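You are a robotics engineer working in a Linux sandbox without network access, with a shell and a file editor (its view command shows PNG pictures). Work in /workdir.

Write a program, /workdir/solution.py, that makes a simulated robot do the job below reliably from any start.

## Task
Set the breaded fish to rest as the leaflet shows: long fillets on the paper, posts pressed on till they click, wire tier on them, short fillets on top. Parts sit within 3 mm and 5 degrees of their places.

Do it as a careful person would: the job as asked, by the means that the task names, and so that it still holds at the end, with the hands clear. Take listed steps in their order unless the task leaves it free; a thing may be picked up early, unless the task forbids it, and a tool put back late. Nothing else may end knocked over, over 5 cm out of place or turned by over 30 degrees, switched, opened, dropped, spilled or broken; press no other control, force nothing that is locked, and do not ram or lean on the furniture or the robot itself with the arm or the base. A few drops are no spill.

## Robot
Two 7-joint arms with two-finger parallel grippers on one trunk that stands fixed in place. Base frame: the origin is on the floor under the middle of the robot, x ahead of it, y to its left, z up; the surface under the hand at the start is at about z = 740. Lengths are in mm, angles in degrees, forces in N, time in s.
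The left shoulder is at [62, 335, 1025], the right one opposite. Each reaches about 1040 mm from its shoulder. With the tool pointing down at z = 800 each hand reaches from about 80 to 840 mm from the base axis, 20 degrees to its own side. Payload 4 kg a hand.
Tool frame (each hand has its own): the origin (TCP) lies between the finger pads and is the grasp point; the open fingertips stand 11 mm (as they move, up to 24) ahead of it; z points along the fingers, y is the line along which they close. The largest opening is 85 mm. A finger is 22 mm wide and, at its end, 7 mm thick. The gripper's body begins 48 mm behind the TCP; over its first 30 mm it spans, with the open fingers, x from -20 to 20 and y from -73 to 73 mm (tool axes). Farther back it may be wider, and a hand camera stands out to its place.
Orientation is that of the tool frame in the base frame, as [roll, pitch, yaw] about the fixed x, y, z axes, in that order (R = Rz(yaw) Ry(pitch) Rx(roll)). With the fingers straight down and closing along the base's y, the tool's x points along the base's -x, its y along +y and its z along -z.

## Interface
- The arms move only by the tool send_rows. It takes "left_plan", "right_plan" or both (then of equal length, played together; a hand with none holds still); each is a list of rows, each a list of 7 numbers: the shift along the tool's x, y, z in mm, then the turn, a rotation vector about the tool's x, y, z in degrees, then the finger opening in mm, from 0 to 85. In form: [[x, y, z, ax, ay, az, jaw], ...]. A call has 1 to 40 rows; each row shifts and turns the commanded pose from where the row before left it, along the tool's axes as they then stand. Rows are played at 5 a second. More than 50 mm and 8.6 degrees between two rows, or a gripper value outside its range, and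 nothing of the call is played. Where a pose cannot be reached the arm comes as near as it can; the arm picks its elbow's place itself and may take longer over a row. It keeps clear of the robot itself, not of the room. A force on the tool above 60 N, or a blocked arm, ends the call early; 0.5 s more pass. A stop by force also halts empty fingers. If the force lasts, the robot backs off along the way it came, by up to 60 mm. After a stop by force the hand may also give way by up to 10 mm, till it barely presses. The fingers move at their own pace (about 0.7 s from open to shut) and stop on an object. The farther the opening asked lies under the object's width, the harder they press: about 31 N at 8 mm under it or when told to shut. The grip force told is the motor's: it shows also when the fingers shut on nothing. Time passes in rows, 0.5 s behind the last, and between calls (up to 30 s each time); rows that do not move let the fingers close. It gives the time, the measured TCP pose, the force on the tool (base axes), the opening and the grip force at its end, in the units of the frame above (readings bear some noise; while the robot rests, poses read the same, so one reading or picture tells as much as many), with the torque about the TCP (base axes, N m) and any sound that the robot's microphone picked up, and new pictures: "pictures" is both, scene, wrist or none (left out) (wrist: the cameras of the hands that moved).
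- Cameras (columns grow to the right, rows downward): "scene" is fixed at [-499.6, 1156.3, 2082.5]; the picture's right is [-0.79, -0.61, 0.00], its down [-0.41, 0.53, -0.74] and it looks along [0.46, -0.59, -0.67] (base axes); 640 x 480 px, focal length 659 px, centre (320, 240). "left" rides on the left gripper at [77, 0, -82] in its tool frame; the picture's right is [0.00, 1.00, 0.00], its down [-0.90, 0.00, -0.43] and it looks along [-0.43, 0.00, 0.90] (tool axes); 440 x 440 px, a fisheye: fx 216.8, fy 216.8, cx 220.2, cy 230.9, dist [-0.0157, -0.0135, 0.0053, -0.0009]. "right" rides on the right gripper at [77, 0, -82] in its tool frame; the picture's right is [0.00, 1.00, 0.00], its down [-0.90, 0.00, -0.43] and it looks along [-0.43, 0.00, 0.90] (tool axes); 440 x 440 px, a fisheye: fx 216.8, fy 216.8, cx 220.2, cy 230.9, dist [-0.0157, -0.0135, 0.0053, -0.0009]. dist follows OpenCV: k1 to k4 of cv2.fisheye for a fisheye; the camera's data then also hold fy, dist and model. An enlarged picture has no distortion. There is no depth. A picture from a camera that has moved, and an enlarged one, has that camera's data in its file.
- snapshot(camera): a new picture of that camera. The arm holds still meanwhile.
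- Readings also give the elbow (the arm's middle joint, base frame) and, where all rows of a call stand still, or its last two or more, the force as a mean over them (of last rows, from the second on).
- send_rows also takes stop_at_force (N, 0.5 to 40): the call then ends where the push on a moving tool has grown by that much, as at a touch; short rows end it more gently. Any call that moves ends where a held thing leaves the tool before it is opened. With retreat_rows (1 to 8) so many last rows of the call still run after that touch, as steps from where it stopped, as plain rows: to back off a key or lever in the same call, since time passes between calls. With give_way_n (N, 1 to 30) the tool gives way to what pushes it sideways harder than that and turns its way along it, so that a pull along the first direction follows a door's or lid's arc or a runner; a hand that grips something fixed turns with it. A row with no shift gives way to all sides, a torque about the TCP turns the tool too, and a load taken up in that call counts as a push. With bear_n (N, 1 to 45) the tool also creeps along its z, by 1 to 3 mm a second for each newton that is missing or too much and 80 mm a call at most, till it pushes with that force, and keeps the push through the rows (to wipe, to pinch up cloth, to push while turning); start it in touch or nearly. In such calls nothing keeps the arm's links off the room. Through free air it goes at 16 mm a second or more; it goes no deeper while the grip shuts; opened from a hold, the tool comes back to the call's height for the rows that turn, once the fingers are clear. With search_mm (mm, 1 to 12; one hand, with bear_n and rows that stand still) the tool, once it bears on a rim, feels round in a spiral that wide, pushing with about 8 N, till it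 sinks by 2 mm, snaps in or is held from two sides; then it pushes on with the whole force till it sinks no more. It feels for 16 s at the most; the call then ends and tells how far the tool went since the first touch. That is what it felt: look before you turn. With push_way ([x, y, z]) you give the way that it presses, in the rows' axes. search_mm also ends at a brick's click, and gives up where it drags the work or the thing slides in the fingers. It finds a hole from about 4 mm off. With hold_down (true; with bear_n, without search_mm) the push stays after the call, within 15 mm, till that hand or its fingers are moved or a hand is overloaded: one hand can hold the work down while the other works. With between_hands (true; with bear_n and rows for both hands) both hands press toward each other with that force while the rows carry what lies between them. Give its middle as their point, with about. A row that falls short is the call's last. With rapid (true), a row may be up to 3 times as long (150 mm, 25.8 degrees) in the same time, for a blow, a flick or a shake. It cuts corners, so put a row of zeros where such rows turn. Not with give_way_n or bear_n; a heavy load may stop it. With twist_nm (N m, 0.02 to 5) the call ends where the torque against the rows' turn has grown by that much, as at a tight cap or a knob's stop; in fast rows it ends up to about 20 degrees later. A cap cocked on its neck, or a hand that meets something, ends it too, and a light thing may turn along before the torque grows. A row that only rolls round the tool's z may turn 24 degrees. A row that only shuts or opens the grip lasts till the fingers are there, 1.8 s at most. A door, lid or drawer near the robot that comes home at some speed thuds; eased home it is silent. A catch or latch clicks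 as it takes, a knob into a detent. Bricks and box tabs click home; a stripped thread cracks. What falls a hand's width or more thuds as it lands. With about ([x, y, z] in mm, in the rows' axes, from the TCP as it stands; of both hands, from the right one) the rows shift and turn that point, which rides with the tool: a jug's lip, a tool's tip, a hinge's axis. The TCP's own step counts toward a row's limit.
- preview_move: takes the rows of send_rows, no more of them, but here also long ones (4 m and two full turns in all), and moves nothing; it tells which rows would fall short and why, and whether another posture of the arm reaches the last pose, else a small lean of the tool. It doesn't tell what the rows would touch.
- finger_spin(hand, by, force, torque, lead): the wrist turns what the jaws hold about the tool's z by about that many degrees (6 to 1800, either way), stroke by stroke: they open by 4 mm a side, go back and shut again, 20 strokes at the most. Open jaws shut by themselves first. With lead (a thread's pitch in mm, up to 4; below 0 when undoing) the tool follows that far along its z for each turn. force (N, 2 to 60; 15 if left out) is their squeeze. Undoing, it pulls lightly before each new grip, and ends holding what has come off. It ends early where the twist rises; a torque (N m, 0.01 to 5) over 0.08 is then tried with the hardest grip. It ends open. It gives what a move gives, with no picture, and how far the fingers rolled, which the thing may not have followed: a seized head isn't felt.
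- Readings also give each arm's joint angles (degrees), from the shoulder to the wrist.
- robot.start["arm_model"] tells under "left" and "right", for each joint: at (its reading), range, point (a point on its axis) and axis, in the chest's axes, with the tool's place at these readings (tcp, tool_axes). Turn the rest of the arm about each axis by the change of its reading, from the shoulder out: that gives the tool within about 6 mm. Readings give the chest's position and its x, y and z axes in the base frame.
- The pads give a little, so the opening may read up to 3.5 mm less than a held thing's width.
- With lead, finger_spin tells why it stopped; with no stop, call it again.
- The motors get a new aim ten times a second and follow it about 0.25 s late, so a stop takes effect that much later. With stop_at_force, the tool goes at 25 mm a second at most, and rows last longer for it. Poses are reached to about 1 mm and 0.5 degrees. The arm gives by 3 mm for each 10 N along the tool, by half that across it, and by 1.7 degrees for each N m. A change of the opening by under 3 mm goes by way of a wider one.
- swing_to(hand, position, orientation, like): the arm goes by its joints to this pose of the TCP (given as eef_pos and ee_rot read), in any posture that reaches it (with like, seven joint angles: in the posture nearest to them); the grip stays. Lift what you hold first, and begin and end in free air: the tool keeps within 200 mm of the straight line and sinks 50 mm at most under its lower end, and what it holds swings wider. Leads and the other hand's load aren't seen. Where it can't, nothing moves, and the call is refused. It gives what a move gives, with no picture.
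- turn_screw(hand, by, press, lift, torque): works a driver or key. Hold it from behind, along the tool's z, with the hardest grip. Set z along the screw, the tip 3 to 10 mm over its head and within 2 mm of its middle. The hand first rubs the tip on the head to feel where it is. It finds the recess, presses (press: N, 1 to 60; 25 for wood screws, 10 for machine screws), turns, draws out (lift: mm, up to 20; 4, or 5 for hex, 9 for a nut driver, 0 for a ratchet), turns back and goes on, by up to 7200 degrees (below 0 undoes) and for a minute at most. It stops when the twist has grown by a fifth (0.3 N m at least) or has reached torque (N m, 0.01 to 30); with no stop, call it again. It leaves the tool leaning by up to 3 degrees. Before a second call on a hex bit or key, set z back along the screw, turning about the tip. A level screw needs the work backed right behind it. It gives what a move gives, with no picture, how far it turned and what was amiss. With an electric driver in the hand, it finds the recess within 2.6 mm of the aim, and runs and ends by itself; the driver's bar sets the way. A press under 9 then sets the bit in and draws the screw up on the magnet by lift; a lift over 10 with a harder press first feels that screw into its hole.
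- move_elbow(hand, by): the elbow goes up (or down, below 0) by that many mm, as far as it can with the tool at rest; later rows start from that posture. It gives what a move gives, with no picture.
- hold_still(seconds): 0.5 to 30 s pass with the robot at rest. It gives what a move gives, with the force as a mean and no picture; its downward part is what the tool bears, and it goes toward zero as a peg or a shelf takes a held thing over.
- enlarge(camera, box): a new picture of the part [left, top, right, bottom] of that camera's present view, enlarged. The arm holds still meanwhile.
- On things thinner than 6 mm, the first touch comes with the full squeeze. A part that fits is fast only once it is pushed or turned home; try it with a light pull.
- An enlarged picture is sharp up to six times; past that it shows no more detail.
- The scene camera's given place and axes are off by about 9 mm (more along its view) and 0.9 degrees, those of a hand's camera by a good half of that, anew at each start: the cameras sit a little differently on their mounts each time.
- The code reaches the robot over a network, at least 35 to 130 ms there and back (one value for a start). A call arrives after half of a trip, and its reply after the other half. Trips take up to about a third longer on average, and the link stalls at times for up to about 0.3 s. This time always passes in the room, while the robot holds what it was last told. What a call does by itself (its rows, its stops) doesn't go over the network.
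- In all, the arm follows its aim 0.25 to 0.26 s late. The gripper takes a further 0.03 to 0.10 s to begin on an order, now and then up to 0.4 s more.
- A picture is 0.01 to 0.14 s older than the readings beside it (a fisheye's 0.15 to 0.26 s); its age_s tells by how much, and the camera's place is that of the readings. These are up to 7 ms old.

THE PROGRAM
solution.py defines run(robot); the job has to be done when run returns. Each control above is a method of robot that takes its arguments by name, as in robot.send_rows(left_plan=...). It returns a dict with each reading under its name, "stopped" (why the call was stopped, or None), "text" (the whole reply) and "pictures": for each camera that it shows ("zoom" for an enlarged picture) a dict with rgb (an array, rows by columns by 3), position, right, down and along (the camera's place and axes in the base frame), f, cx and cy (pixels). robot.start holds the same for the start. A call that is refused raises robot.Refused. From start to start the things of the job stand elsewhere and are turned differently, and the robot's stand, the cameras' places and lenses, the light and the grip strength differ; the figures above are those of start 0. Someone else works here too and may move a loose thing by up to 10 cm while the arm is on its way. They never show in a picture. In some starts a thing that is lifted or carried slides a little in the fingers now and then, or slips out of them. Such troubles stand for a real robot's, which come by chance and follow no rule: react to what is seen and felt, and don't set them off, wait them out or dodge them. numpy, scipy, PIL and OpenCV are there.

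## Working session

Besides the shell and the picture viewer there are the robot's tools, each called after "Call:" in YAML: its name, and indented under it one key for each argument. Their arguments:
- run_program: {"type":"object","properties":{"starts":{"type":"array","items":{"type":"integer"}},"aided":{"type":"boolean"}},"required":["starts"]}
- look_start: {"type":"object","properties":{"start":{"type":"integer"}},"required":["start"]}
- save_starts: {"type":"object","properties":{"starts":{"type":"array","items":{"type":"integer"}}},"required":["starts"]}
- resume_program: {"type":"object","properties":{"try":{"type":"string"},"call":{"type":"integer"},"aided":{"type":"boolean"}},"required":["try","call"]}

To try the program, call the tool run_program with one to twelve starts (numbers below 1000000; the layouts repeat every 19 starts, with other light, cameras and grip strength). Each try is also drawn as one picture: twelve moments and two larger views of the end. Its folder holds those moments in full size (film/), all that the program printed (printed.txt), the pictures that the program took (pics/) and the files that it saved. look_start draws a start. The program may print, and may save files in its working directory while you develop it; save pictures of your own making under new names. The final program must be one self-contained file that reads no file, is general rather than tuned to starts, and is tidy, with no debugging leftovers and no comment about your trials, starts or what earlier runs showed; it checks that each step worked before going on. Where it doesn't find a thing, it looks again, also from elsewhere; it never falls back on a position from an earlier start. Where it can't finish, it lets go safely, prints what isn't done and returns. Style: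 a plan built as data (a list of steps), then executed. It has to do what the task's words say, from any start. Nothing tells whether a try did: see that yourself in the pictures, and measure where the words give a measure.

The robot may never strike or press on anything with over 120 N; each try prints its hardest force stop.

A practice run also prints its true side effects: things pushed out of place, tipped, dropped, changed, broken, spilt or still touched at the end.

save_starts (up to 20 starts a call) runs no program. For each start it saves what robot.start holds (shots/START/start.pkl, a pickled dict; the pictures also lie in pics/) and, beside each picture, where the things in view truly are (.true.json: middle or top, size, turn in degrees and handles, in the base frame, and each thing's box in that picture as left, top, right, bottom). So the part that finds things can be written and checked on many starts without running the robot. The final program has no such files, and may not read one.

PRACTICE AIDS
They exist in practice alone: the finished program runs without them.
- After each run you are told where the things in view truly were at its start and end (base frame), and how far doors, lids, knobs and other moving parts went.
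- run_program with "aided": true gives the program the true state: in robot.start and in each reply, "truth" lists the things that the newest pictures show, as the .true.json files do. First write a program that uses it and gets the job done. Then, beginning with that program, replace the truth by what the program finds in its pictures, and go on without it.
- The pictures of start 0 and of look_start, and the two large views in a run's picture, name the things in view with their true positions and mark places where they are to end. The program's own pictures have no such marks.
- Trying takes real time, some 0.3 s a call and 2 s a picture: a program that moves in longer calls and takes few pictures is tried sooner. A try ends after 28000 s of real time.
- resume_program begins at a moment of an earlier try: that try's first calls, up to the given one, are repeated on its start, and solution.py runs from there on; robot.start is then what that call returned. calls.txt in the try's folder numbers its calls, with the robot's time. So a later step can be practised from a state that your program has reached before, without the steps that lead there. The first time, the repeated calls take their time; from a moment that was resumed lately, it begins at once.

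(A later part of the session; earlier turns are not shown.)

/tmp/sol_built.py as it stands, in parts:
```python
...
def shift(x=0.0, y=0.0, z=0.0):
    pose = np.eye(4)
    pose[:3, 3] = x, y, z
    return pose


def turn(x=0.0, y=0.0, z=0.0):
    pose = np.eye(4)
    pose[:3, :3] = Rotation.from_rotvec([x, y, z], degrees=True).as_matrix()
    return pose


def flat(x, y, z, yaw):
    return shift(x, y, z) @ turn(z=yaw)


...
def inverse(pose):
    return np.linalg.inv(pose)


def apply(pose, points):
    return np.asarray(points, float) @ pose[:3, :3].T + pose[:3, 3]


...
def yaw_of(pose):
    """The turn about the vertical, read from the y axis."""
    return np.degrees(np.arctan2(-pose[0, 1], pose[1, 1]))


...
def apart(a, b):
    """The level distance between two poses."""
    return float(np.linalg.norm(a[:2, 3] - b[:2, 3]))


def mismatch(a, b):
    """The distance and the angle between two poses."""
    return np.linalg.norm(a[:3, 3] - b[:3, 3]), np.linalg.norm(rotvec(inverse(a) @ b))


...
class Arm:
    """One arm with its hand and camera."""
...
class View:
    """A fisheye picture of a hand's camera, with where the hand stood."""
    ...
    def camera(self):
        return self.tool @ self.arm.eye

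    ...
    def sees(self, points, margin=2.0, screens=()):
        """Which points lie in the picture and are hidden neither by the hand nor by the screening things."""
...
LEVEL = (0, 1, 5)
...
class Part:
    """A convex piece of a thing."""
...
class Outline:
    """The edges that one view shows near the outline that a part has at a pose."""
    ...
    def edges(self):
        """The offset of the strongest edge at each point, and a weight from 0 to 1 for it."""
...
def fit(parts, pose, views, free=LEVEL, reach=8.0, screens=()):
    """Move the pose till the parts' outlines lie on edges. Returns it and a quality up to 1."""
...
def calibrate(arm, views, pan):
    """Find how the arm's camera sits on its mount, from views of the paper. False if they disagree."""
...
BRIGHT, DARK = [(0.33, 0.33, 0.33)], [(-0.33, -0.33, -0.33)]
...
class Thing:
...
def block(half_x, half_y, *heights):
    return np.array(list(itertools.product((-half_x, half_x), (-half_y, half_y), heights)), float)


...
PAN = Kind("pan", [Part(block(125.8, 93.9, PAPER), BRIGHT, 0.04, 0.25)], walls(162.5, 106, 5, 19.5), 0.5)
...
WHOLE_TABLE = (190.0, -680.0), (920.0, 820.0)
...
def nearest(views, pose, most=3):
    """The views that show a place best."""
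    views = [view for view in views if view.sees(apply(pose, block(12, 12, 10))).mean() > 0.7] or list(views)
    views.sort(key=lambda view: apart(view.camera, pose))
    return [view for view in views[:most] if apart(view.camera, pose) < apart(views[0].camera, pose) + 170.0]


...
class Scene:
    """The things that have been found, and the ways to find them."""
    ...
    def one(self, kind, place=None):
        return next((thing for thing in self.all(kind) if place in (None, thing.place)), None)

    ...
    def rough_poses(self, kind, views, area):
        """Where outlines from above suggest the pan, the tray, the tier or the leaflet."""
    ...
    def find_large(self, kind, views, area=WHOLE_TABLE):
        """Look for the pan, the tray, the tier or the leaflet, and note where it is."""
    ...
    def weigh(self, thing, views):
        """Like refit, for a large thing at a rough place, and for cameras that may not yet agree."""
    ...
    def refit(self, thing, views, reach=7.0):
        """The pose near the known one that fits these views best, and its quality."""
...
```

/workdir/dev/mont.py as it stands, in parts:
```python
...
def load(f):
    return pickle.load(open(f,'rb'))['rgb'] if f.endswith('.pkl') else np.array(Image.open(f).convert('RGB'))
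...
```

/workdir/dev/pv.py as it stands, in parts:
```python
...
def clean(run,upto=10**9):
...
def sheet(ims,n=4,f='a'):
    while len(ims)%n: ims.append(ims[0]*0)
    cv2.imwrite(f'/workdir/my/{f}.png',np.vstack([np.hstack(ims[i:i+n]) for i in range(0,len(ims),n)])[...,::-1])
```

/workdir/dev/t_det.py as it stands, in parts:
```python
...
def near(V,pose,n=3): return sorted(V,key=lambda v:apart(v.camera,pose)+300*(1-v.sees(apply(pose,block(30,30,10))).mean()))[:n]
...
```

```bash
cd /workdir/dev; cat > /tmp/v3.py <<'E'
import sys; sys.path.insert(0,'/workdir/dev')
from pv import *
import pv
st=pickle.load(open('/workdir/shots/0/start.pkl','rb')); rb=types.SimpleNamespace(start=st)
run='028_start306'
arms={s:types.SimpleNamespace(side=s,eye=Arm(rb,s,dict(st)).eye,width=85.) for s in ('right','left')}; views=[]
for f in sorted(glob.glob(f'/workdir/runs/{run}/pics/*t.json'),key=lambda f:int(os.path.basename(f).split('_')[0])):
    n,side=os.path.basename(f)[:-5].split('_'); n=int(n)
    if n==0 or n>520: continue
    p=json.load(open(f)); p['rgb']=cv2.imread(f[:-4]+'png')[...,::-1].copy(); a=arms[side]
    cam=shift(*p['position'])@turn(*Rotation.from_matrix(np.stack([p['right'],p['down'],p['along']],1)).as_rotvec(degrees=True))
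    a.pose=cam@inverse(a.eye); v=View(p,a); v.call=n; views.append(v)
print([(v.call,v.arm.side[0]) for v in views])
k=10
sc=Scene(); first=views[:k]
for pose in sc.rough_poses(PAN,first,WHOLE_TABLE):
    p,q=sc.weigh(Thing(PAN,pose),nearest(first,pose,4)); print(pose[:2,3].round(), round(yaw_of(pose)), '->', p[:2,3].round(1), round(yaw_of(p),1), round(q,3))
sc.find_large(PAN,first); pan=sc.one(PAN); print(pan.pose[:2,3])
for i,a in enumerate(arms.values()):
    e=a.eye
    r=calibrate(a,[v for v in first if v.arm is a and apart(v.camera,pan.pose)<350]+views[k+8*i:k+8*i+8],pan)
    print(r,pan.pose[:2,3],yaw_of(pan.pose),mismatch(e,a.eye))
for v in views[k+16:]:
    if apart(v.camera,pan.pose)<400:
        print(v.call,v.arm.side,v.camera[:3,3].round(),[ (p[:2,3].round(1).tolist(),round(q,2)) for p,q in (sc.refit(Thing(PAN,flat(515,y,740,-90)),[v],4.) for y in (55,84))])
sheet([cv2.resize(v.rgb,(330,330)) for v in views[6:18]])
E
export OMP_NUM_THREADS=1 OPENBLAS_NUM_THREADS=1; timeout 550 python3 -u /tmp/v3.py
```

```text
[(9, 'r'), (12, 'r'), (14, 'r'), (17, 'r'), (26, 'l'), (29, 'l'), (31, 'l'), (34, 'l'), (44, 'l'), (46, 'l'), (50, 'r'), (53, 'r'), (55, 'r'), (58, 'r'), (60, 'r'), (72, 'r'), (75, 'r'), (77, 'r'), (82, 'l'), (85, 'l'), (89, 'l'), (92, 'l'), (96, 'l'), (99, 'l'), (108, 'l'), (111, 'l'), (118, 'r'), (125, 'r'), (127, 'r'), (129, 'r'), (131, 'r'), (133, 'r'), (136, 'r'), (138, 'r'), (140, 'r'), (144, 'l'), (146, 'l'), (148, 'l'), (150, 'l'), (152, 'l'), (154, 'l'), (157, 'l'), (159, 'l'), (161, 'l'), (163, 'l'), (165, 'l'), (167, 'l'), (171, 'r'), (173, 'r'), (185, 'r'), (192, 'r'), (194, 'r'), (202, 'r'), (205, 'r'), (213, 'r'), (215, 'r'), (218, 'r'), (226, 'r'), (228, 'r'), (230, 'r'), (238, 'r'), (240, 'r'), (248, 'r'), (255, 'r'), (257, 'r'), (271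, 'r'), (273, 'r'), (281, 'r'), (283, 'r'), (285, 'r'), (293, 'r'), (295, 'r'), (297, 'r'), (304, 'r'), (307, 'r'), (315, 'r'), (317, 'r'), (321, 'r'), (328, 'l'), (330, 'l'), (337, 'l'), (352, 'r'), (354, 'r'), (361, 'r'), (377, 'l'), (379, 'l'), (387, 'l'), (389, 'l'), (393, 'l'), (399, 'l'), (402, 'l'), (404, 'l'), (410, 'l'), (423, 'r'), (425, 'r'), (432, 'r'), (443, 'r'), (447, 'r'), (456, 'r'), (458, 'r'), (460, 'r'), (462, 'r'), (470, 'l'), (472, 'l'), (474, 'l'), (476, 'l'), (484, 'l'), (486, 'l'), (490, 'r'), (492, 'r'), (494, 'r'), (496, 'r'), (498, 'r'), (500, 'r'), (502, 'r'), (504, 'r'), (506, 'r'), (508, 'r'), (510, 'r'), (512, 'r'), (515, 'l'), (517, 'l'), (519, 'l')]
[518.  56.] -90 -> [510.3  59.2] -89.9 0.789
[ 478. -348.] 178 -> [ 474.7 -350.4] 179.9 0.327
[ 574. -280.] -88 -> [ 576.7 -279.6] -90.3 0.184
[514. -12.] -90 -> [518.8  -7.4] -90.7 0.286
[ 478. -352.] 178 -> [ 474.7 -350.4] 179.8 0.408
[ 578. -316.] -92 -> [ 577.  -318.8] -90.3 0.244
[ 546. -248.] 178 -> [ 545.6 -247.3] 179.3 0.391
[ 442. -280.] -92 -> [ 443.  -278.6] -90.2 0.288
[394. 664.] -88 -> [393.8 665.9] -89.9 0.122
[570. 408.] -90 -> [570.4 407.5] -89.8 0.155
[570. 380.] -90 -> [570.4 380.4] -89.8 0.159
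[510.  60.] -90 -> [519.8  59. ] -89.9 0.817
[518.  52.] -90 -> [510.3  59.2] -89.9 0.789
[426. 344.] -180 -> [428.1 344.7] -179.9 0.081
[519.83  59.04]
True [513.81  55.47] -89.96278188447474 (np.float64(4.852425656758362), np.float64(0.5680651341233076))
True [514.21  54.79] -89.99611944331387 (np.float64(6.734980185293861), np.float64(0.5181182652861339))
129 right [ 348. -295. 1005.] [([515.0, 55.0], 0.0), ([515.0, 84.0], 0.0)]
131 right [ 508. -299. 1006.] [([515.0, 55.0], 0.0), ([515.0, 84.0], 0.0)]
133 right [ 669. -297. 1006.] [([515.0, 55.0], 0.0), ([515.0, 84.0], 0.0)]
136 right [ 349. -139. 1005.] [([513.4, 54.5], 0.0), ([512.0, 80.4], 0.0)]
138 right [ 505. -139. 1008.] [([513.8, 55.2], 0.8), ([513.7, 79.8], 0.07)]
140 right [ 669. -138. 1005.] [([514.2, 54.7], 0.75), ([514.2, 77.0], 0.19)]
144 left [ 347.   10. 1010.] [([513.3, 55.1], 0.84), ([514.1, 84.7], 0.5)]
146 left [ 507.   10. 1010.] [([514.0, 55.0], 0.81), ([514.0, 85.7], 0.7)]
148 left [ 666.   12. 1010.] [([514.0, 55.1], 0.8), ([514.0, 85.7], 0.67)]
150 left [ 347.  170. 1010.] [([513.2, 54.9], 0.84), ([513.8, 83.7], 0.67)]
152 left [ 506.  170. 1008.] [([514.3, 54.9], 0.82), ([514.3, 82.8], 0.8)]
154 left [ 668.  169. 1010.] [([514.2, 54.9], 0.82), ([514.1, 83.6], 0.82)]
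157 left [ 347.  331. 1010.] [([513.8, 55.8], 0.0), ([512.7, 80.5], 0.0)]
159 left [ 507.  328. 1009.] [([514.8, 54.3], 0.83), ([514.4, 80.7], 0.62)]
161 left [ 668.  333. 1010.] [([515.5, 55.0], 0.81), ([515.4, 81.5], 0.56)]
171 right [ 639. -268.  967.] [([513.5, 55.3], 0.72), ([513.6, 86.4], 0.03)]
173 right [ 642. -269.  907.] [([515.0, 55.0], 0.0), ([515.0, 84.0], 0.0)]
185 right [441. 148. 946.] [([514.9, 55.7], 0.76), ([514.5, 85.2], 0.5)]
192 right [ 546. -110. 1035.] [([513.7, 55.0], 0.48), ([513.5, 88.3], 0.51)]
194 right [ 502.  127. 1010.] [([513.8, 55.5], 0.73), ([513.7, 84.4], 0.71)]
202 right [515.  70. 999.] [([513.8, 55.6], 0.77), ([513.9, 85.0], 0.33)]
205 right [582. 144. 982.] [([514.0, 55.3], 0.77), ([513.9, 84.1], 0.65)]
213 right [ 475.  -49. 1049.] [([513.7, 55.6], 0.16), ([513.5, 87.4], 0.3)]
215 right [264. -10. 994.] [([514.3, 54.9], 0.14), ([514.4, 84.9], -0.05)]
218 right [440. 175. 871.] [([513.9, 51.6], 0.24), ([513.8, 84.4], 0.71)]
226 right [441. 173. 927.] [([514.2, 55.7], 0.84), ([514.2, 84.4], 0.7)]
228 right [ 646. -196.  969.] [([513.5, 55.2], 0.72), ([513.5, 89.4], 0.43)]
230 right [ 645. -194.  907.] [([515.0, 55.0], 0.0), ([513.2, 79.7], 0.09)]
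238 right [584. 113. 948.] [([513.8, 54.7], 0.58), ([520.4, 85.2], 0.2)]
240 right [582. 115. 871.] [([514.2, 55.1], 0.67), ([514.1, 86.3], 0.74)]
248 right [582. 114. 927.] [([513.8, 54.9], 0.82), ([513.8, 85.2], 0.79)]
271 right [461.  57. 948.] [([514.2, 55.5], 0.77), ([514.1, 87.0], 0.61)]
273 right [460.  56. 871.] [([514.2, 55.4], 0.82), ([514.2, 87.8], 0.59)]
281 right [463.  57. 928.] [([514.2, 55.5], 0.86), ([514.1, 87.4], 0.81)]
304 right [440.  -4. 948.] [([513.9, 55.6], 0.7), ([513.8, 86.0], 0.51)]
307 right [440.  -5. 872.] [([514.3, 55.3], 0.83), ([514.2, 82.1], 0.37)]
315 right [439.  -2. 928.] [([514.0, 55.5], 0.86), ([513.9, 86.5], 0.64)]
317 right [605. -12. 981.] [([514.1, 55.6], 0.78), ([514.0, 87.0], 0.78)]
321 right [476. 128. 960.] [([513.8, 55.4], 0.81), ([513.7, 84.9], 0.82)]
328 left [733. 165. 989.] [([514.3, 63.5], 0.56), ([514.7, 83.3], 0.82)]
330 left [734. 162. 920.] [([515.0, 55.0], 0.0), ([515.0, 84.0], 0.0)]
337 left [569.  39. 971.] [([514.0, 55.0], 0.83), ([514.0, 85.6], 0.54)]
352 right [311. 283. 988.] [([515.0, 55.0], 0.0), ([516.0, 80.9], 0.0)]
354 right [308. 283. 919.] [([515.0, 55.0], 0.0), ([515.0, 84.0], 0.0)]
361 right [498. 187. 969.] [([513.9, 55.7], 0.39), ([513.8, 83.8], 0.77)]
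377 left [704.  40. 991.] [([514.1, 55.2], 0.79), ([513.9, 86.0], 0.68)]
379 left [703.  39. 919.] [([515.0, 55.0], 0.0), ([515.0, 84.0], 0.0)]
387 left [529. -26. 968.] [([514.3, 55.1], 0.8), ([514.3, 87.1], 0.42)]
389 left [ 479.   16. 1009.] [([514.3, 55.1], 0.8), ([514.3, 76.7], 0.42)]
393 left [ 596.  228. 1037.] [([514.4, 54.5], 0.76), ([514.5, 82.6], 0.48)]
399 left [351. 269. 993.] [([514.5, 55.9], 0.61), ([514.5, 81.4], 0.56)]
402 left [686. 149. 993.] [([513.8, 54.5], 0.74), ([513.8, 83.5], 0.69)]
404 left [ 608. -116.  994.] [([514.1, 55.2], 0.78), ([514.1, 85.8], 0.24)]
410 left [ 497.   44. 1058.] [([514.4, 54.6], 0.71), ([514.4, 84.2], 0.41)]
423 right [384. 157. 992.] [([513.9, 55.4], 0.8), ([513.9, 83.8], 0.76)]
425 right [384. 156. 918.] [([514.2, 55.6], 0.82), ([514.2, 84.7], 0.82)]
432 right [518. 100. 970.] [([513.6, 55.4], 0.65), ([513.6, 85.1], 0.78)]
443 right [475. 100. 958.] [([514.2, 55.2], 0.82), ([514.1, 85.5], 0.81)]
447 right [602. -45. 981.] [([513.8, 55.4], 0.77), ([513.7, 87.2], 0.69)]
460 right [ 628. -224. 1099.] [([514.0, 55.3], 0.62), ([513.9, 86.7], 0.6)]
462 right [ 333. -193. 1041.] [([513.3, 55.1], 0.74), ([513.3, 77.5], 0.3)]
474 left [ 638.  296. 1098.] [([514.3, 55.8], 0.78), ([514.3, 82.1], 0.64)]
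476 left [ 637.   35. 1101.] [([513.9, 55.3], 0.76), ([513.9, 84.6], 0.69)]
484 left [ 316.   43. 1042.] [([513.4, 54.8], 0.8), ([513.5, 84.9], 0.4)]
486 left [ 347.  296. 1040.] [([514.5, 59.6], 0.73), ([514.4, 81.0], 0.62)]
496 right [ 310. -281. 1007.] [([515.0, 55.0], 0.0), ([515.0, 84.0], 0.0)]
498 right [ 459. -280. 1009.] [([512.3, 55.2], 0.72), ([515.4, 79.0], -0.12)]
500 right [ 611. -282. 1007.] [([519.6, 55.1], 0.69), ([516.3, 81.1], -0.11)]
502 right [ 311. -123. 1006.] [([515.0, 55.0], 0.0), ([515.0, 84.0], 0.0)]
504 right [ 461. -121. 1005.] [([513.8, 55.4], 0.8), ([513.8, 78.0], 0.4)]
506 right [ 611. -121. 1005.] [([514.1, 55.3], 0.76), ([514.1, 77.4], 0.38)]
508 right [ 311.   38. 1007.] [([513.6, 55.4], 0.75), ([513.6, 85.2], 0.54)]
510 right [ 461.   39. 1007.] [([513.8, 55.4], 0.79), ([513.9, 86.1], 0.76)]
512 right [ 610.   39. 1006.] [([514.0, 55.6], 0.78), ([514.0, 86.1], 0.76)]
515 left [ 310.  208. 1008.] [([513.9, 54.8], 0.58), ([513.7, 83.1], 0.65)]
517 left [ 460.  209. 1011.] [([514.3, 54.4], 0.75), ([514.2, 82.0], 0.76)]
519 left [ 612.  210. 1009.] [([514.2, 54.5], 0.77), ([514.3, 82.5], 0.81)]
```

View /workdir/my/a.png

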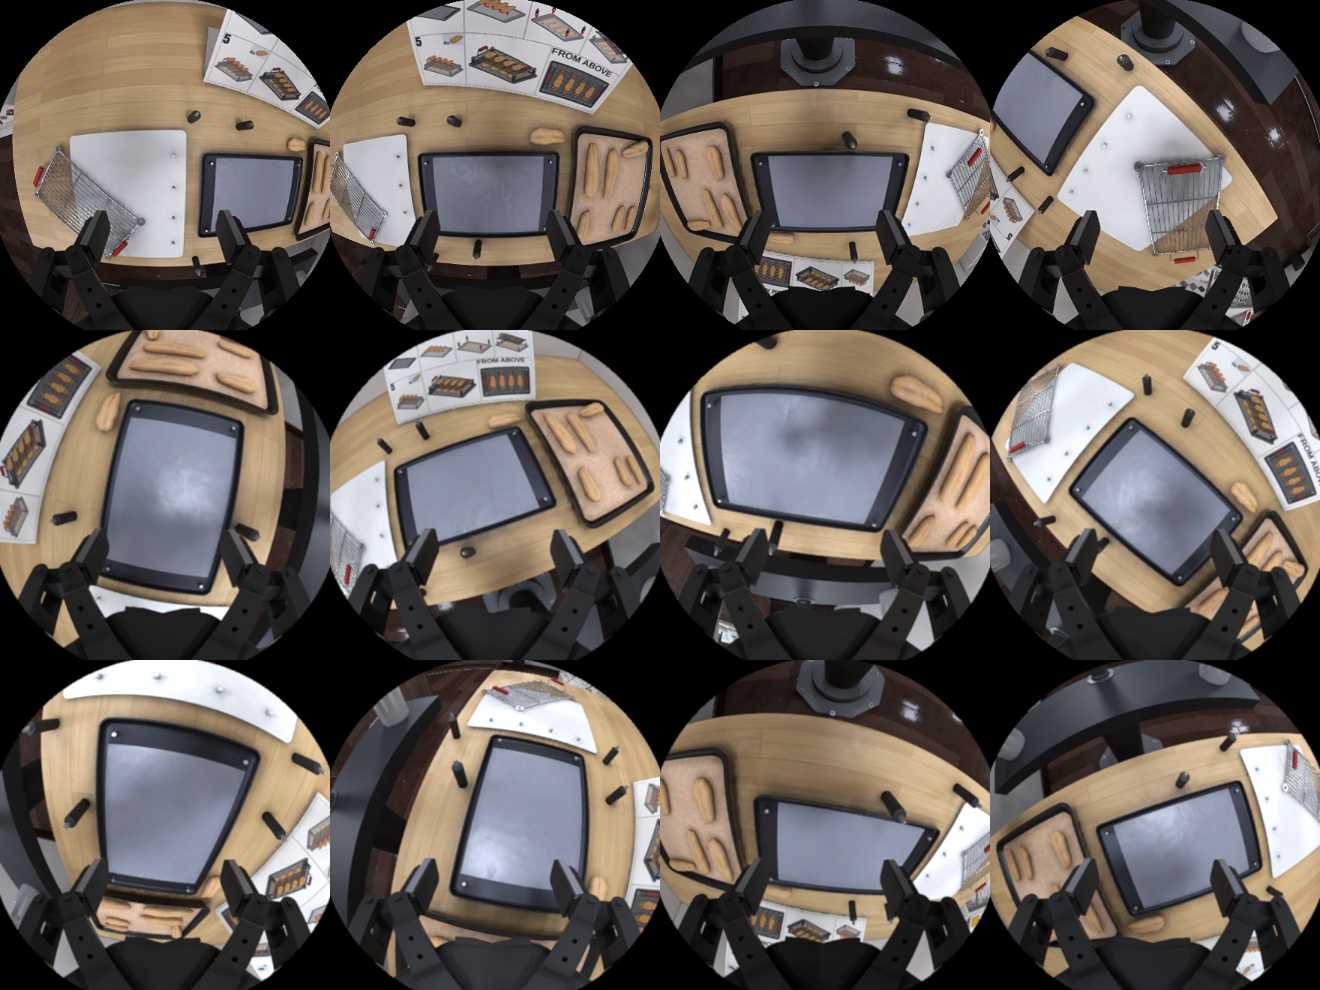

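```bash
cd /workdir/dev; cat c_view.py; cat sets.py; cat an.py; cat show.py | head -40; ls /workdir/runs | tr '\n' ' ' | tail -c 2200
```

```text
# ---------------------------------------------------------------- pictures

class View:
    """A fisheye picture of a hand's camera, with where the hand stood."""

    def __init__(self, picture, arm):
        self.arm, self.tool, self.boxes = arm, arm.pose, hand_boxes(min(arm.width, OPEN))[:4]
        self.focal = np.array([picture["f"], picture["fy"]], float)
        self.centre = np.array([picture["cx"], picture["cy"]], float)
        self.dist = picture["dist"]
        self.rgb = np.asarray(picture["rgb"])
        self.size = self.rgb.shape[1::-1]
        self.image = np.log(self.rgb.astype(np.float32) + 12.0)

    @property
    def camera(self):
        return self.tool @ self.arm.eye

    def project(self, points):
        local = apply(inverse(self.camera), points)
        radius = np.hypot(local[..., 0], local[..., 1]) + 1e-9
        angle = np.arctan2(radius, local[..., 2])
        scale = angle * np.polyval([*self.dist[::-1], 1.0], angle ** 2) / radius
        return self.centre + self.focal * local[..., :2] * scale[..., None]

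    def sees(self, points, margin=2.0, screens=()):
        """Which points lie in the picture and are hidden neither by the hand nor by the screening things."""
        pixels, eye = self.project(points), self.camera[:3, 3]
        seen = ((pixels > 2) & (pixels < np.array(self.size) - 3)).all(-1)
        seen &= unit(points - eye) @ self.camera[:3, 2] > 0.53
        solids = [(self.tool, self.boxes), (self.tool @ np.diag([1, -1, 1, 1]), self.boxes)]
        solids += [(thing.pose, thing.kind.boxes) for thing in screens]
        for pose, boxes in solids:
            origin = apply(inverse(pose), eye)
            rays = apply(inverse(pose), points) - origin + 1e-9
            for low, high in boxes:
                a, b = (low - margin - origin) / rays, (high + margin - origin) / rays
                enter, leave = np.minimum(a, b).max(-1), np.maximum(a, b).min(-1)
                seen &= ~((enter < leave) & (enter > 0) & (enter < 1))
        return seen

    def colours(self, pixels):
        """The logarithms of red, green and blue at an array of pixels with two leading axes."""
        u, v = pixels[..., 0].astype(np.float32), pixels[..., 1].astype(np.float32)
        return cv2.remap(self.image, u, v, cv2.INTER_LINEAR, borderMode=cv2.BORDER_REPLICATE)

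    def overhead(self, xs, ys, height):
        """The colours on a level grid, and weights that tell how well each cell is seen."""
        def spread(values):
            return cv2.resize(values.astype(np.float32), None, fx=4, fy=4)[4:len(ys) + 4, 4:len(xs) + 4]

        coarse = lattice(*(v[0] + (v[1] - v[0]) * (np.arange(-4, len(v) + 8, 4) + 1.5) for v in (xs, ys)), height)
        rays = self.camera[:3, 3] - coarse
        weight = self.sees(coarse, 6.0) * unit(rays)[..., 2] ** 8 * 250.0 / np.linalg.norm(rays, axis=-1)
        return self.colours(spread(self.project(coarse))), spread(weight)


from pv import *
def opened(f):
    D=pickle.load(open(f,'rb')); arms={s:types.SimpleNamespace(side=s,eye=e) for s,e in D['eyes'].items()}
    def un(d):
        v=View.__new__(View); v.__dict__.update(d); v.arm=arms[d['arm']]; v.rgb=cv2.imdecode(np.frombuffer(d['rgb'],np.uint8),1); v.image=np.log(v.rgb.astype(np.float32)+12.0); return v
    n=int(f.split('start')[1][:-4])
    true=[Thing(LONG if 'long' in t['name'] else SHORT,flat(*t['centre'][:2],TABLE+LINER*(t['centre'][2]>756),t['yaw'])) for t in things(n%19) if 'fillet' in t['name']]
    return scene_of(D),[un(d) for d in D['first']],[un(d) for d in D['rest']],true
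FILES=sorted(glob.glob('/workdir/sets/*.pkl'))
import sys,time,re; sys.path.insert(0,'/workdir/dev')
from off import *
from truth import things
S=build('a_core','b_arm','c_view','d_fit','e_shapes','f_scene','g_plan','h_job'); globals().update({k:v for k,v in S.__dict__.items() if not k.startswith('_') and k!='run'})
np.set_printoptions(suppress=True,precision=2,linewidth=160)
KINDS={k.name:k for k in (LONG,SHORT,PAN,TRAY,POST,TIER,LEAFLET)}
WORD={LONG:'long',SHORT:'short',PAN:'pan',TRAY:'tray',POST:'post',TIER:'tier',LEAFLET:'leaflet'}
def load(pat):
    f=sorted(glob.glob(f'/workdir/runs/{pat}/log.pkl'))[-1]; g=Log(S,f.split('/')[-2]); g.notes=pickle.load(open(f.replace('log.pkl','notes.pkl'),'rb'))
    m=[n['mounts'] for n in g.notes if n['mounts']][-1]
    for s,a in g.arms.items(): a.eye=m[s]
    g.by={v.call:v for v in g.views}; return g
def loads(pat):
    for f in sorted(glob.glob(f'/workdir/runs/{pat}/log.pkl')): yield load(f.split('/')[-2])
def scene_of(note):
    sc=Scene(); sc.things=[Thing(KINDS[k],p,pl) for _,k,p,pl in note['things']]; return sc
def draw(v,things,scale=2,gain=1.0,col=(255,0,255)):
    im=cv2.resize(np.clip(v.rgb*gain,0,255).astype('u1'),None,fx=scale,fy=scale,interpolation=cv2.INTER_CUBIC)
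    for t in things:
        for p in t.kind.parts:
            P=apply(t.pose,p.silhouette(apply(inverse(t.pose),v.camera[:3,3]),72)); P=P[v.sees(P)]
            for q in v.project(P): cv2.circle(im,tuple(np.rint((q+.5)*scale-.5).astype(int).tolist()),1,col,-1)
    cv2.putText(im,str(v.call),(5,25),0,.8,(255,255,0),2); return im
from an import *
def truth_at(g,c,kind,pose):
    for i in range(c,max(c-3,-1),-1):
        T=[t for t in g.L[i][2].get('truth') or [] if WORD[kind] in t['name']]
        if T:
            mid=apply(pose,[0,0,{POST:36,TIER:21.5}.get(kind,10.5)]); t=min(T,key=lambda t:np.linalg.norm(mid-t['centre']))
            d=(mid-t['centre']); d=d if kind is POST else turn(z=-yaw_of(pose))[:3,:3]@d
            return f"err {d.round(1)} "+('' if kind is POST else f"{wrap(yaw_of(pose)-t['yaw']):.1f}")+(f" tilt {t['tilt']}/{tilt_of(pose):.0f}" if t['tilt'] or tilt_of(pose)>1 else '')
    return 'no truth'
def show(g,lo=0,hi=1e9,only=None):
    for n in sorted(g.notes,key=lambda n:n['calls'][1]):
        c=n['calls'][1]; nm=n['name']
        if not lo<=c<=hi or nm in('admit','find_large','approach','fits') or only and nm not in only: continue
        s=''
        if nm=='choose' and not isinstance(n['out'],str):
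            m,t=n['out']; s=f"{t[1]} at {t[2][:3,3].round()} {m[1]} jaw {m[3]} lean {tilt_of(m[2]@turn(y=180)):.0f} cost {m[5]:.1f} {'' if m[6] else 'NOT FINAL'}"
        elif nm=='watch':
            a=n['args'][0]; k=KINDS[a[1]]; c2=[t for t in n['things'] if t[1]==a[1]]
            if isinstance(n['out'],str): s=n['out']
            else:
                t=min(c2,key=lambda t:apart(t[2],a[2])); s=f"{a[1]} moved {(inverse(a[2])@t[2])[:3,3].round(1)} {wrap(yaw_of(t[2])-yaw_of(a[2])):.1f} "+truth_at(g,c,k,t[2])
        elif nm=='see_load' and n['held']:
            side,k,load=n['held']; tool=[v for v in g.views if v.call<=c and v.arm.side==side][-1].tool; s=f"{k} load {load[:3,3].round(1)} "+truth_at(g,c,KINDS[k],tool@load)
        elif nm in('check_pan','check_stand','calibrate_camera'):
            s=truth_at(g,c,PAN,scene_of(n).one(PAN).pose)+f" calls {n['calls']}"
        elif nm=='take_stock': s=str([(t[1][:2],*t[2][:2,3].round().astype(int).tolist()) for t in n['things']])
        else: s=f"{[a for a in n['args'] if isinstance(a,(str,int))]} -> {n['out'] if isinstance(n['out'],(str,bool,np.bool_,float)) else ''}"
        if nm in('watch','see_load','check_pan','check_stand'): s+=' q '+' '.join([f'{f[3]:.2f}' for m in g.notes if m['name']=='fits' for f in m['out'] if f[0]==c][:3])
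        print(c,f"t{g.L[c][2].get('time',0):.0f}" if 'time' in g.L[c][2] else '',nm,s)
def calls(g,lo,hi):
    for i in range(lo,hi+1):
        n,k,r,tag=g.L[i]
        if n=='snapshot': print(i,'snapshot',k['camera']); continue
        for s in ('left','right'):
            if s+'_plan' in k or k.get('hand')==s:
                extra=[l[:230] for l in r['text'].split('\n') if not re.match(r'(left|right)[_ ]|time|chest|truth',l)]
                print(i,n[:4],s[0],len(k.get(s+'_plan',[])),{a:b for a,b in k.items() if 'plan' not in a and a!='push_way'},r[s+'_eef_pos'],r[s+'_ee_rot'],'F',r[s+'_ft_force'],'w',r[s+'_grip_width'],*extra)
if __name__=='__main__':
    g=load(sys.argv[1]); a=[int(x) for x in sys.argv[3:]]
    (calls if sys.argv[2:3]==['calls'] else show)(g,*a)
002_start5 003_start5 004_start5 005_start5 006_start17 007_start4 007_start8 008_start19 008_start20 008_start21 008_start22 008_start25 008_start26 008_start29 008_start31 008_start32 008_start33 008_start35 008_start36 009_start19 010_start51 011_start51 012_start38 012_start51 013_start57 013_start58 013_start59 013_start65 013_start74 014_start51 014_start57 014_start58 014_start59 014_start65 014_start74 015_start58 015_start59 015_start65 015_start71 015_start74 015_start79 015_start80 015_start82 015_start88 015_start91 016_start100 016_start102 016_start103 016_start104 016_start105 016_start106 016_start108 016_start111 016_start112 016_start113 016_start95 016_start96 017_start104 017_start114 017_start116 017_start118 017_start119 017_start122 017_start127 017_start129 018_start200 018_start201 018_start202 018_start203 018_start204 018_start205 018_start206 018_start207 018_start208 018_start209 019_start116 019_start127 019_start220 019_start221 019_start222 019_start223 019_start224 019_start225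 019_start226 019_start227 020_start221 020_start224 020_start230 020_start231 020_start232 020_start233 020_start234 020_start91 021_start74 021_start91 022_start221 022_start230 022_start231 022_start234 022_start240 022_start241 022_start242 022_start91 023_start242 024_start240 024_start242 024_start243 024_start244 024_start245 024_start246 024_start247 024_start248 024_start249 024_start250 025_start260 025_start261 025_start262 025_start263 025_start264 025_start265 025_start266 025_start267 025_start268 025_start269 025_start270 025_start271 026_start244 026_start247 026_start248 026_start272 026_start273 026_start274 027_start291 027_start292 027_start293 027_start294 027_start295 027_start296 027_start297 027_start298 027_start299 027_start300 027_start301 027_start302 028_start292 028_start305 028_start306 028_start307 028_start308 028_start309 028_start310 028_start311 028_start312 028_start313 028_start314 028_start315 
```

```bash
cd /workdir/dev; cat > /tmp/v4.py <<'E'
import sys; sys.path.insert(0,'/workdir/dev')
from pv import *
ims=[]
for run in ('028_start306','028_start308'):
    sc,first,views=clean(run,125); pan=sc.one(PAN)
    RIM=Part(np.concatenate([block(165,100,14,19),block(156,109,14,19)]),DARK,0.1,0.1)
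    P=[];O=[];W=[]
    for v in views[10:26]:
        o=Outline(v,RIM,pan.pose,6,[]); off,w=o.edges(); P.append(o.points);O.append(off);W.append(w)
    P,O,W=map(np.concatenate,(P,O,W))
    for name,m in (('x+',(P[:,0]>160)&(abs(P[:,1])<90)),('x-',(P[:,0]<-160)&(abs(P[:,1])<90)),('y+',(P[:,1]>105)&(abs(P[:,0])<145)),('y-',(P[:,1]<-105)&(abs(P[:,0])<145)),('corner',(abs(P[:,1])>97)&(abs(P[:,0])>153))):
        for z in (14,19):
            k=m&(abs(P[:,2]-z)<1)
            if k.sum()>3: print(run,name,z,k.sum(),np.percentile(O[k],[10,50,90]).round(1),np.median(W[k]).round(2))
    for v in (views[12],views[14]):
        o=Outline(v,RIM,pan.pose,6,[]); im=cv2.resize(v.rgb,None,fx=1.5,fy=1.5)
        for px in o.pixels: cv2.circle(im,tuple(np.rint((px+.5)*1.5-.5).astype(int).tolist()),1,(255,0,0),-1)
        ims.append(im[:480])
sheet(ims,2)
E
export OMP_NUM_THREADS=1 OPENBLAS_NUM_THREADS=1; timeout 550 python3 -u /tmp/v4.py
```

```text
028_start306 x+ 19 163 [-4.6 -3.9 -2.9] 0.66
028_start306 x- 14 16 [-4.1 -3.3 -2.6] 0.54
028_start306 x- 19 143 [-3.7 -3.3 -2.9] 0.73
028_start306 y+ 19 256 [-4.4 -3.7 -1.3] 0.68
028_start306 y- 14 90 [-4.4 -2.5  0.3] 0.52
028_start306 y- 19 210 [-4.5 -3.9 -3.3] 0.71
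028_start306 corner 14 4 [-5.7 -4.9 -3.9] 0.55
028_start306 corner 19 56 [-5.1 -4.5 -3.7] 0.72
028_start308 x+ 14 37 [-1.8  1.4  3.2] 0.41
028_start308 x+ 19 133 [-4.1 -3.5 -2.8] 0.68
028_start308 x- 14 19 [-4.4 -4.  -3.5] 0.52
028_start308 x- 19 136 [-4.1 -3.8 -3.1] 0.72
028_start308 y+ 19 241 [-4.2 -3.5 -3. ] 0.71
028_start308 y- 14 128 [-4.5 -3.2  2.9] 0.58
028_start308 y- 19 177 [-5.1 -4.3 -3.7] 0.69
028_start308 corner 14 10 [-5.7 -5.2 -3.3] 0.51
028_start308 corner 19 49 [-5.6 -4.7 -3.8] 0.69
```

View /workdir/my/a.png

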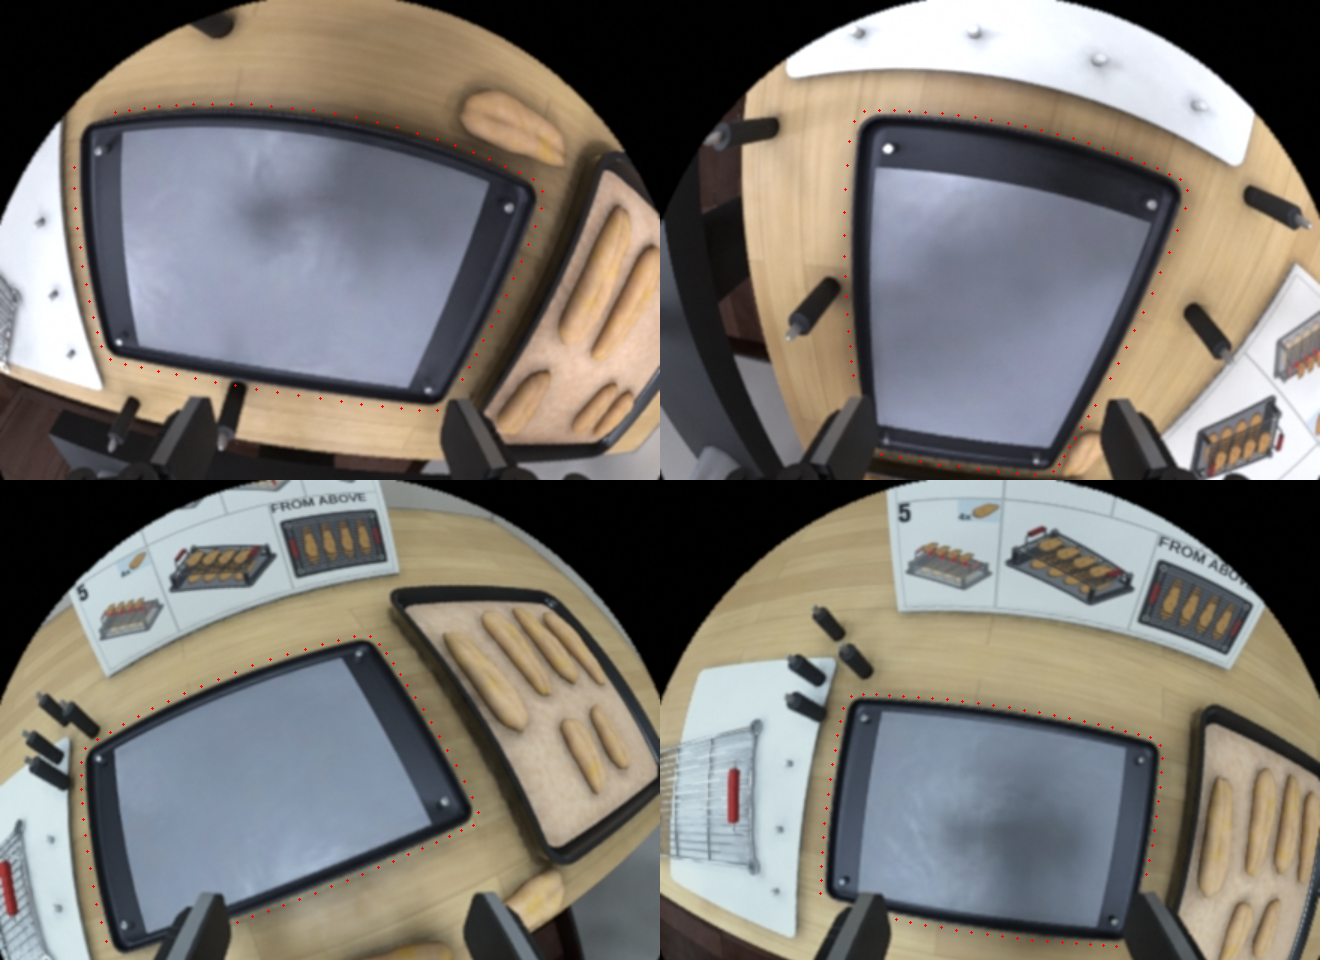

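```bash
cd /workdir/dev; cat > t_rim.py <<'E'
from pv import *
RIM=Part(np.concatenate([block(161,98,14,19),block(154,105,14,19)]),DARK,0.1)
runs=sys.argv[1:]; R=[]
for run in runs:
    try: sc,first,views=clean(run,330)
    except AssertionError: print(run,'no calibration'); continue
    pan=sc.one(PAN); near=[v for v in views[10:] if v.sees(apply(pan.pose,block(60,40,6))).mean()>.7 and apart(v.camera,pan.pose)<380]
    rows=[]
    for a,b in list(zip(near,near[1:]))[::3]:
        r=[]
        for d in (0,29,-29):
            p,q=sc.weigh(Thing(PAN,pan.pose@shift(d)),[a,b])
            r.append((mismatch(p,pan.pose)[0],q,np.mean([fit([RIM],p,[v],LEVEL,7.0)[1] for v in (a,b)])))
        rows.append(r)
    rows=np.array(rows); R.append(rows); al=rows[:,1:]; ok=al[...,0]>10
    dq=(rows[:,:1,1]-al[...,1])[ok]; dr=(rows[:,:1,2]-al[...,2])[ok]
    print(run,len(rows),'q margin min %.2f'%dq.min(),'n<0:',(dq<0).sum(),'rim true',np.percentile(rows[:,0,2],[0,50]).round(2),'rim alias',np.percentile(al[...,2][ok],[50,100]).round(2),'rim margin min %.2f'%dr.min(), 'sum margin %.2f'%(dq+.5*dr).min())
E
export OMP_NUM_THREADS=1 OPENBLAS_NUM_THREADS=1
(timeout 400 python3 -u t_rim.py 028_start306 028_start305 028_start307 028_start309 028_start310 027_start293 027_start295 025_start262 > /tmp/r1.txt 2>&1 &
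timeout 400 python3 -u t_rim.py 028_start311 028_start312 028_start313 028_start314 028_start315 027_start297 027_start300 025_start266 > /tmp/r2.txt 2>&1; wait); cat /tmp/r1.txt /tmp/r2.txt
```

```text
028_start306 15 q margin min -0.05 n<0: 3 rim true [0.1  0.46] rim alias [-0.02  0.29] rim margin min -0.09 sum margin -0.09
028_start305 12 q margin min -0.01 n<0: 1 rim true [0.37 0.48] rim alias [0.02 0.62] rim margin min -0.00 sum margin -0.01
028_start307 13 q margin min 0.00 n<0: 0 rim true [0.26 0.48] rim alias [0.01 0.38] rim margin min 0.00 sum margin 0.11
028_start309 14 q margin min 0.03 n<0: 0 rim true [0.22 0.47] rim alias [-0.06  0.23] rim margin min 0.04 sum margin 0.19
028_start310 12 q margin min 0.05 n<0: 0 rim true [0.19 0.42] rim alias [-0.03  0.29] rim margin min -0.09 sum margin 0.20
027_start293 16 q margin min -0.00 n<0: 1 rim true [-0.02  0.4 ] rim alias [0.02 0.39] rim margin min -0.14 sum margin 0.07
027_start295 13 q margin min 0.02 n<0: 0 rim true [0.1  0.39] rim alias [-0.02  0.27] rim margin min -0.06 sum margin -0.01
025_start262 15 q margin min -0.00 n<0: 1 rim true [0.34 0.47] rim alias [-0.04  0.12] rim margin min 0.28 sum margin 0.28
028_start311 16 q margin min 0.02 n<0: 0 rim true [0.22 0.38] rim alias [-0.07  0.16] rim margin min 0.14 sum margin 0.22
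028_start312 14 q margin min 0.01 n<0: 0 rim true [-0.05  0.4 ] rim alias [0.01 0.32] rim margin min -0.33 sum margin 0.07
028_start313 13 q margin min 0.01 n<0: 0 rim true [0.26 0.44] rim alias [-0.05  0.31] rim margin min 0.15 sum margin 0.16
028_start314 14 q margin min 0.02 n<0: 0 rim true [0.01 0.35] rim alias [-0.06  0.06] rim margin min 0.04 sum margin 0.21
028_start315 16 q margin min 0.01 n<0: 0 rim true [0.17 0.45] rim alias [-0.03  0.26] rim margin min -0.09 sum margin 0.12
027_start297 13 q margin min 0.05 n<0: 0 rim true [0.26 0.39] rim alias [-0.06  0.19] rim margin min 0.20 sum margin 0.31
027_start300 13 q margin min -0.02 n<0: 1 rim true [0.23 0.37] rim alias [-0.07  0.2 ] rim margin min 0.17 sum margin 0.07
025_start266 15 q margin min 0.13 n<0: 0 rim true [0.04 0.4 ] rim alias [0.   0.25] rim margin min 0.07 sum margin 0.28
```

```bash
cd /workdir/dev; cat > t_push.py <<'E'
import pickle,glob,re,numpy as np,collections
C=collections.Counter(); Z=[]; shown=0
for f in sorted(glob.glob('/workdir/runs/0[12]*/log.pkl')):
    if f.split('/')[-2]<'015': continue
    L=pickle.load(open(f,'rb'))
    for i,e in enumerate(L):
        n,k,r=e[:3]
        if 'snap' in (r.get('text') or '') and n=='send_rows':
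            s='left' if 'left_plan' in k else 'right'
            C[(k.get('bear_n'),k.get('search_mm'),k.get('stop_at_force'))]+=1; Z.append((k.get('bear_n') or 0,r[s+'_eef_pos'][2],r[s+'_ft_force'][2]))
            if shown<2: shown+=1; print([l for l in r['text'].split('\n') if 'snap' in l])
        if k.get('bear_n')==28.0:
            s='left' if 'left_plan' in k else 'right'
            for j in range(i-3,i+3):
                n,k,r=L[j][:3]
                if n=='send_rows': print(f.split('/')[-2],j,{a:b for a,b in k.items() if 'plan' not in a and a!='push_way'},r[s+'_eef_pos'],r[s+'_ft_force'],r['stopped'],'snap' in r['text'])
    del L
print(C); Z=np.array(Z)
for b in set(Z[:,0]): print(b,np.percentile(Z[Z[:,0]==b][:,1:],[0,5,50,95,100],axis=0).T.round(1))
E
timeout 500 python3 -u t_push.py | cut -c1-250 | tail -40; grep -n "" /workdir/runs/028_start306/calls.txt | sed -n '262,292p'
```

```text
['heard: snap']
['heard: snap']
Counter({(18.0, None, None): 146, (12.0, 6.0, None): 5, (None, None, 4.0): 1})
0.0 [[793.6 793.6 793.6 793.6 793.6]
 [ -2.9  -2.9  -2.9  -2.9  -2.9]]
18.0 [[788.8 793.2 794.4 796.2 802.3]
 [ 15.2  15.9  17.1  18.8  19.8]]
12.0 [[ 7.860e+02  7.866e+02  7.940e+02  8.012e+02  8.030e+02]
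 [-4.000e-01 -4.000e-01  5.000e-01  6.000e-01  6.000e-01]]
262:262 524.4 s send_rows
263:263 526.6 s send_rows
264:264 527.8 s send_rows
265:265 529.8 s send_rows
266:266 537.6 s send_rows
267:267 537.6 s snapshot
268:268 539.6 s send_rows
269:269 539.7 s snapshot
270:270 540.8 s send_rows
271:271 542.0 s send_rows
272:272 543.1 s send_rows
273:273 544.5 s send_rows
274:274 545.5 s send_rows
275:275 547.6 s send_rows
276:276 548.8 s send_rows
277:277 548.8 s snapshot
278:278 554.9 s send_rows
279:279 555.0 s snapshot
280:280 556.3 s send_rows
281:281 557.9 s move_elbow
282:282 560.6 s send_rows
283:283 560.7 s snapshot
284:284 566.6 s send_rows
285:285 567.9 s move_elbow
286:286 569.1 s send_rows
287:287 569.9 s move_elbow
288:288 573.7 s send_rows
289:289 573.8 s snapshot
290:290 575.5 s send_rows
291:291 575.6 s snapshot
292:292 577.0 s send_rows
```

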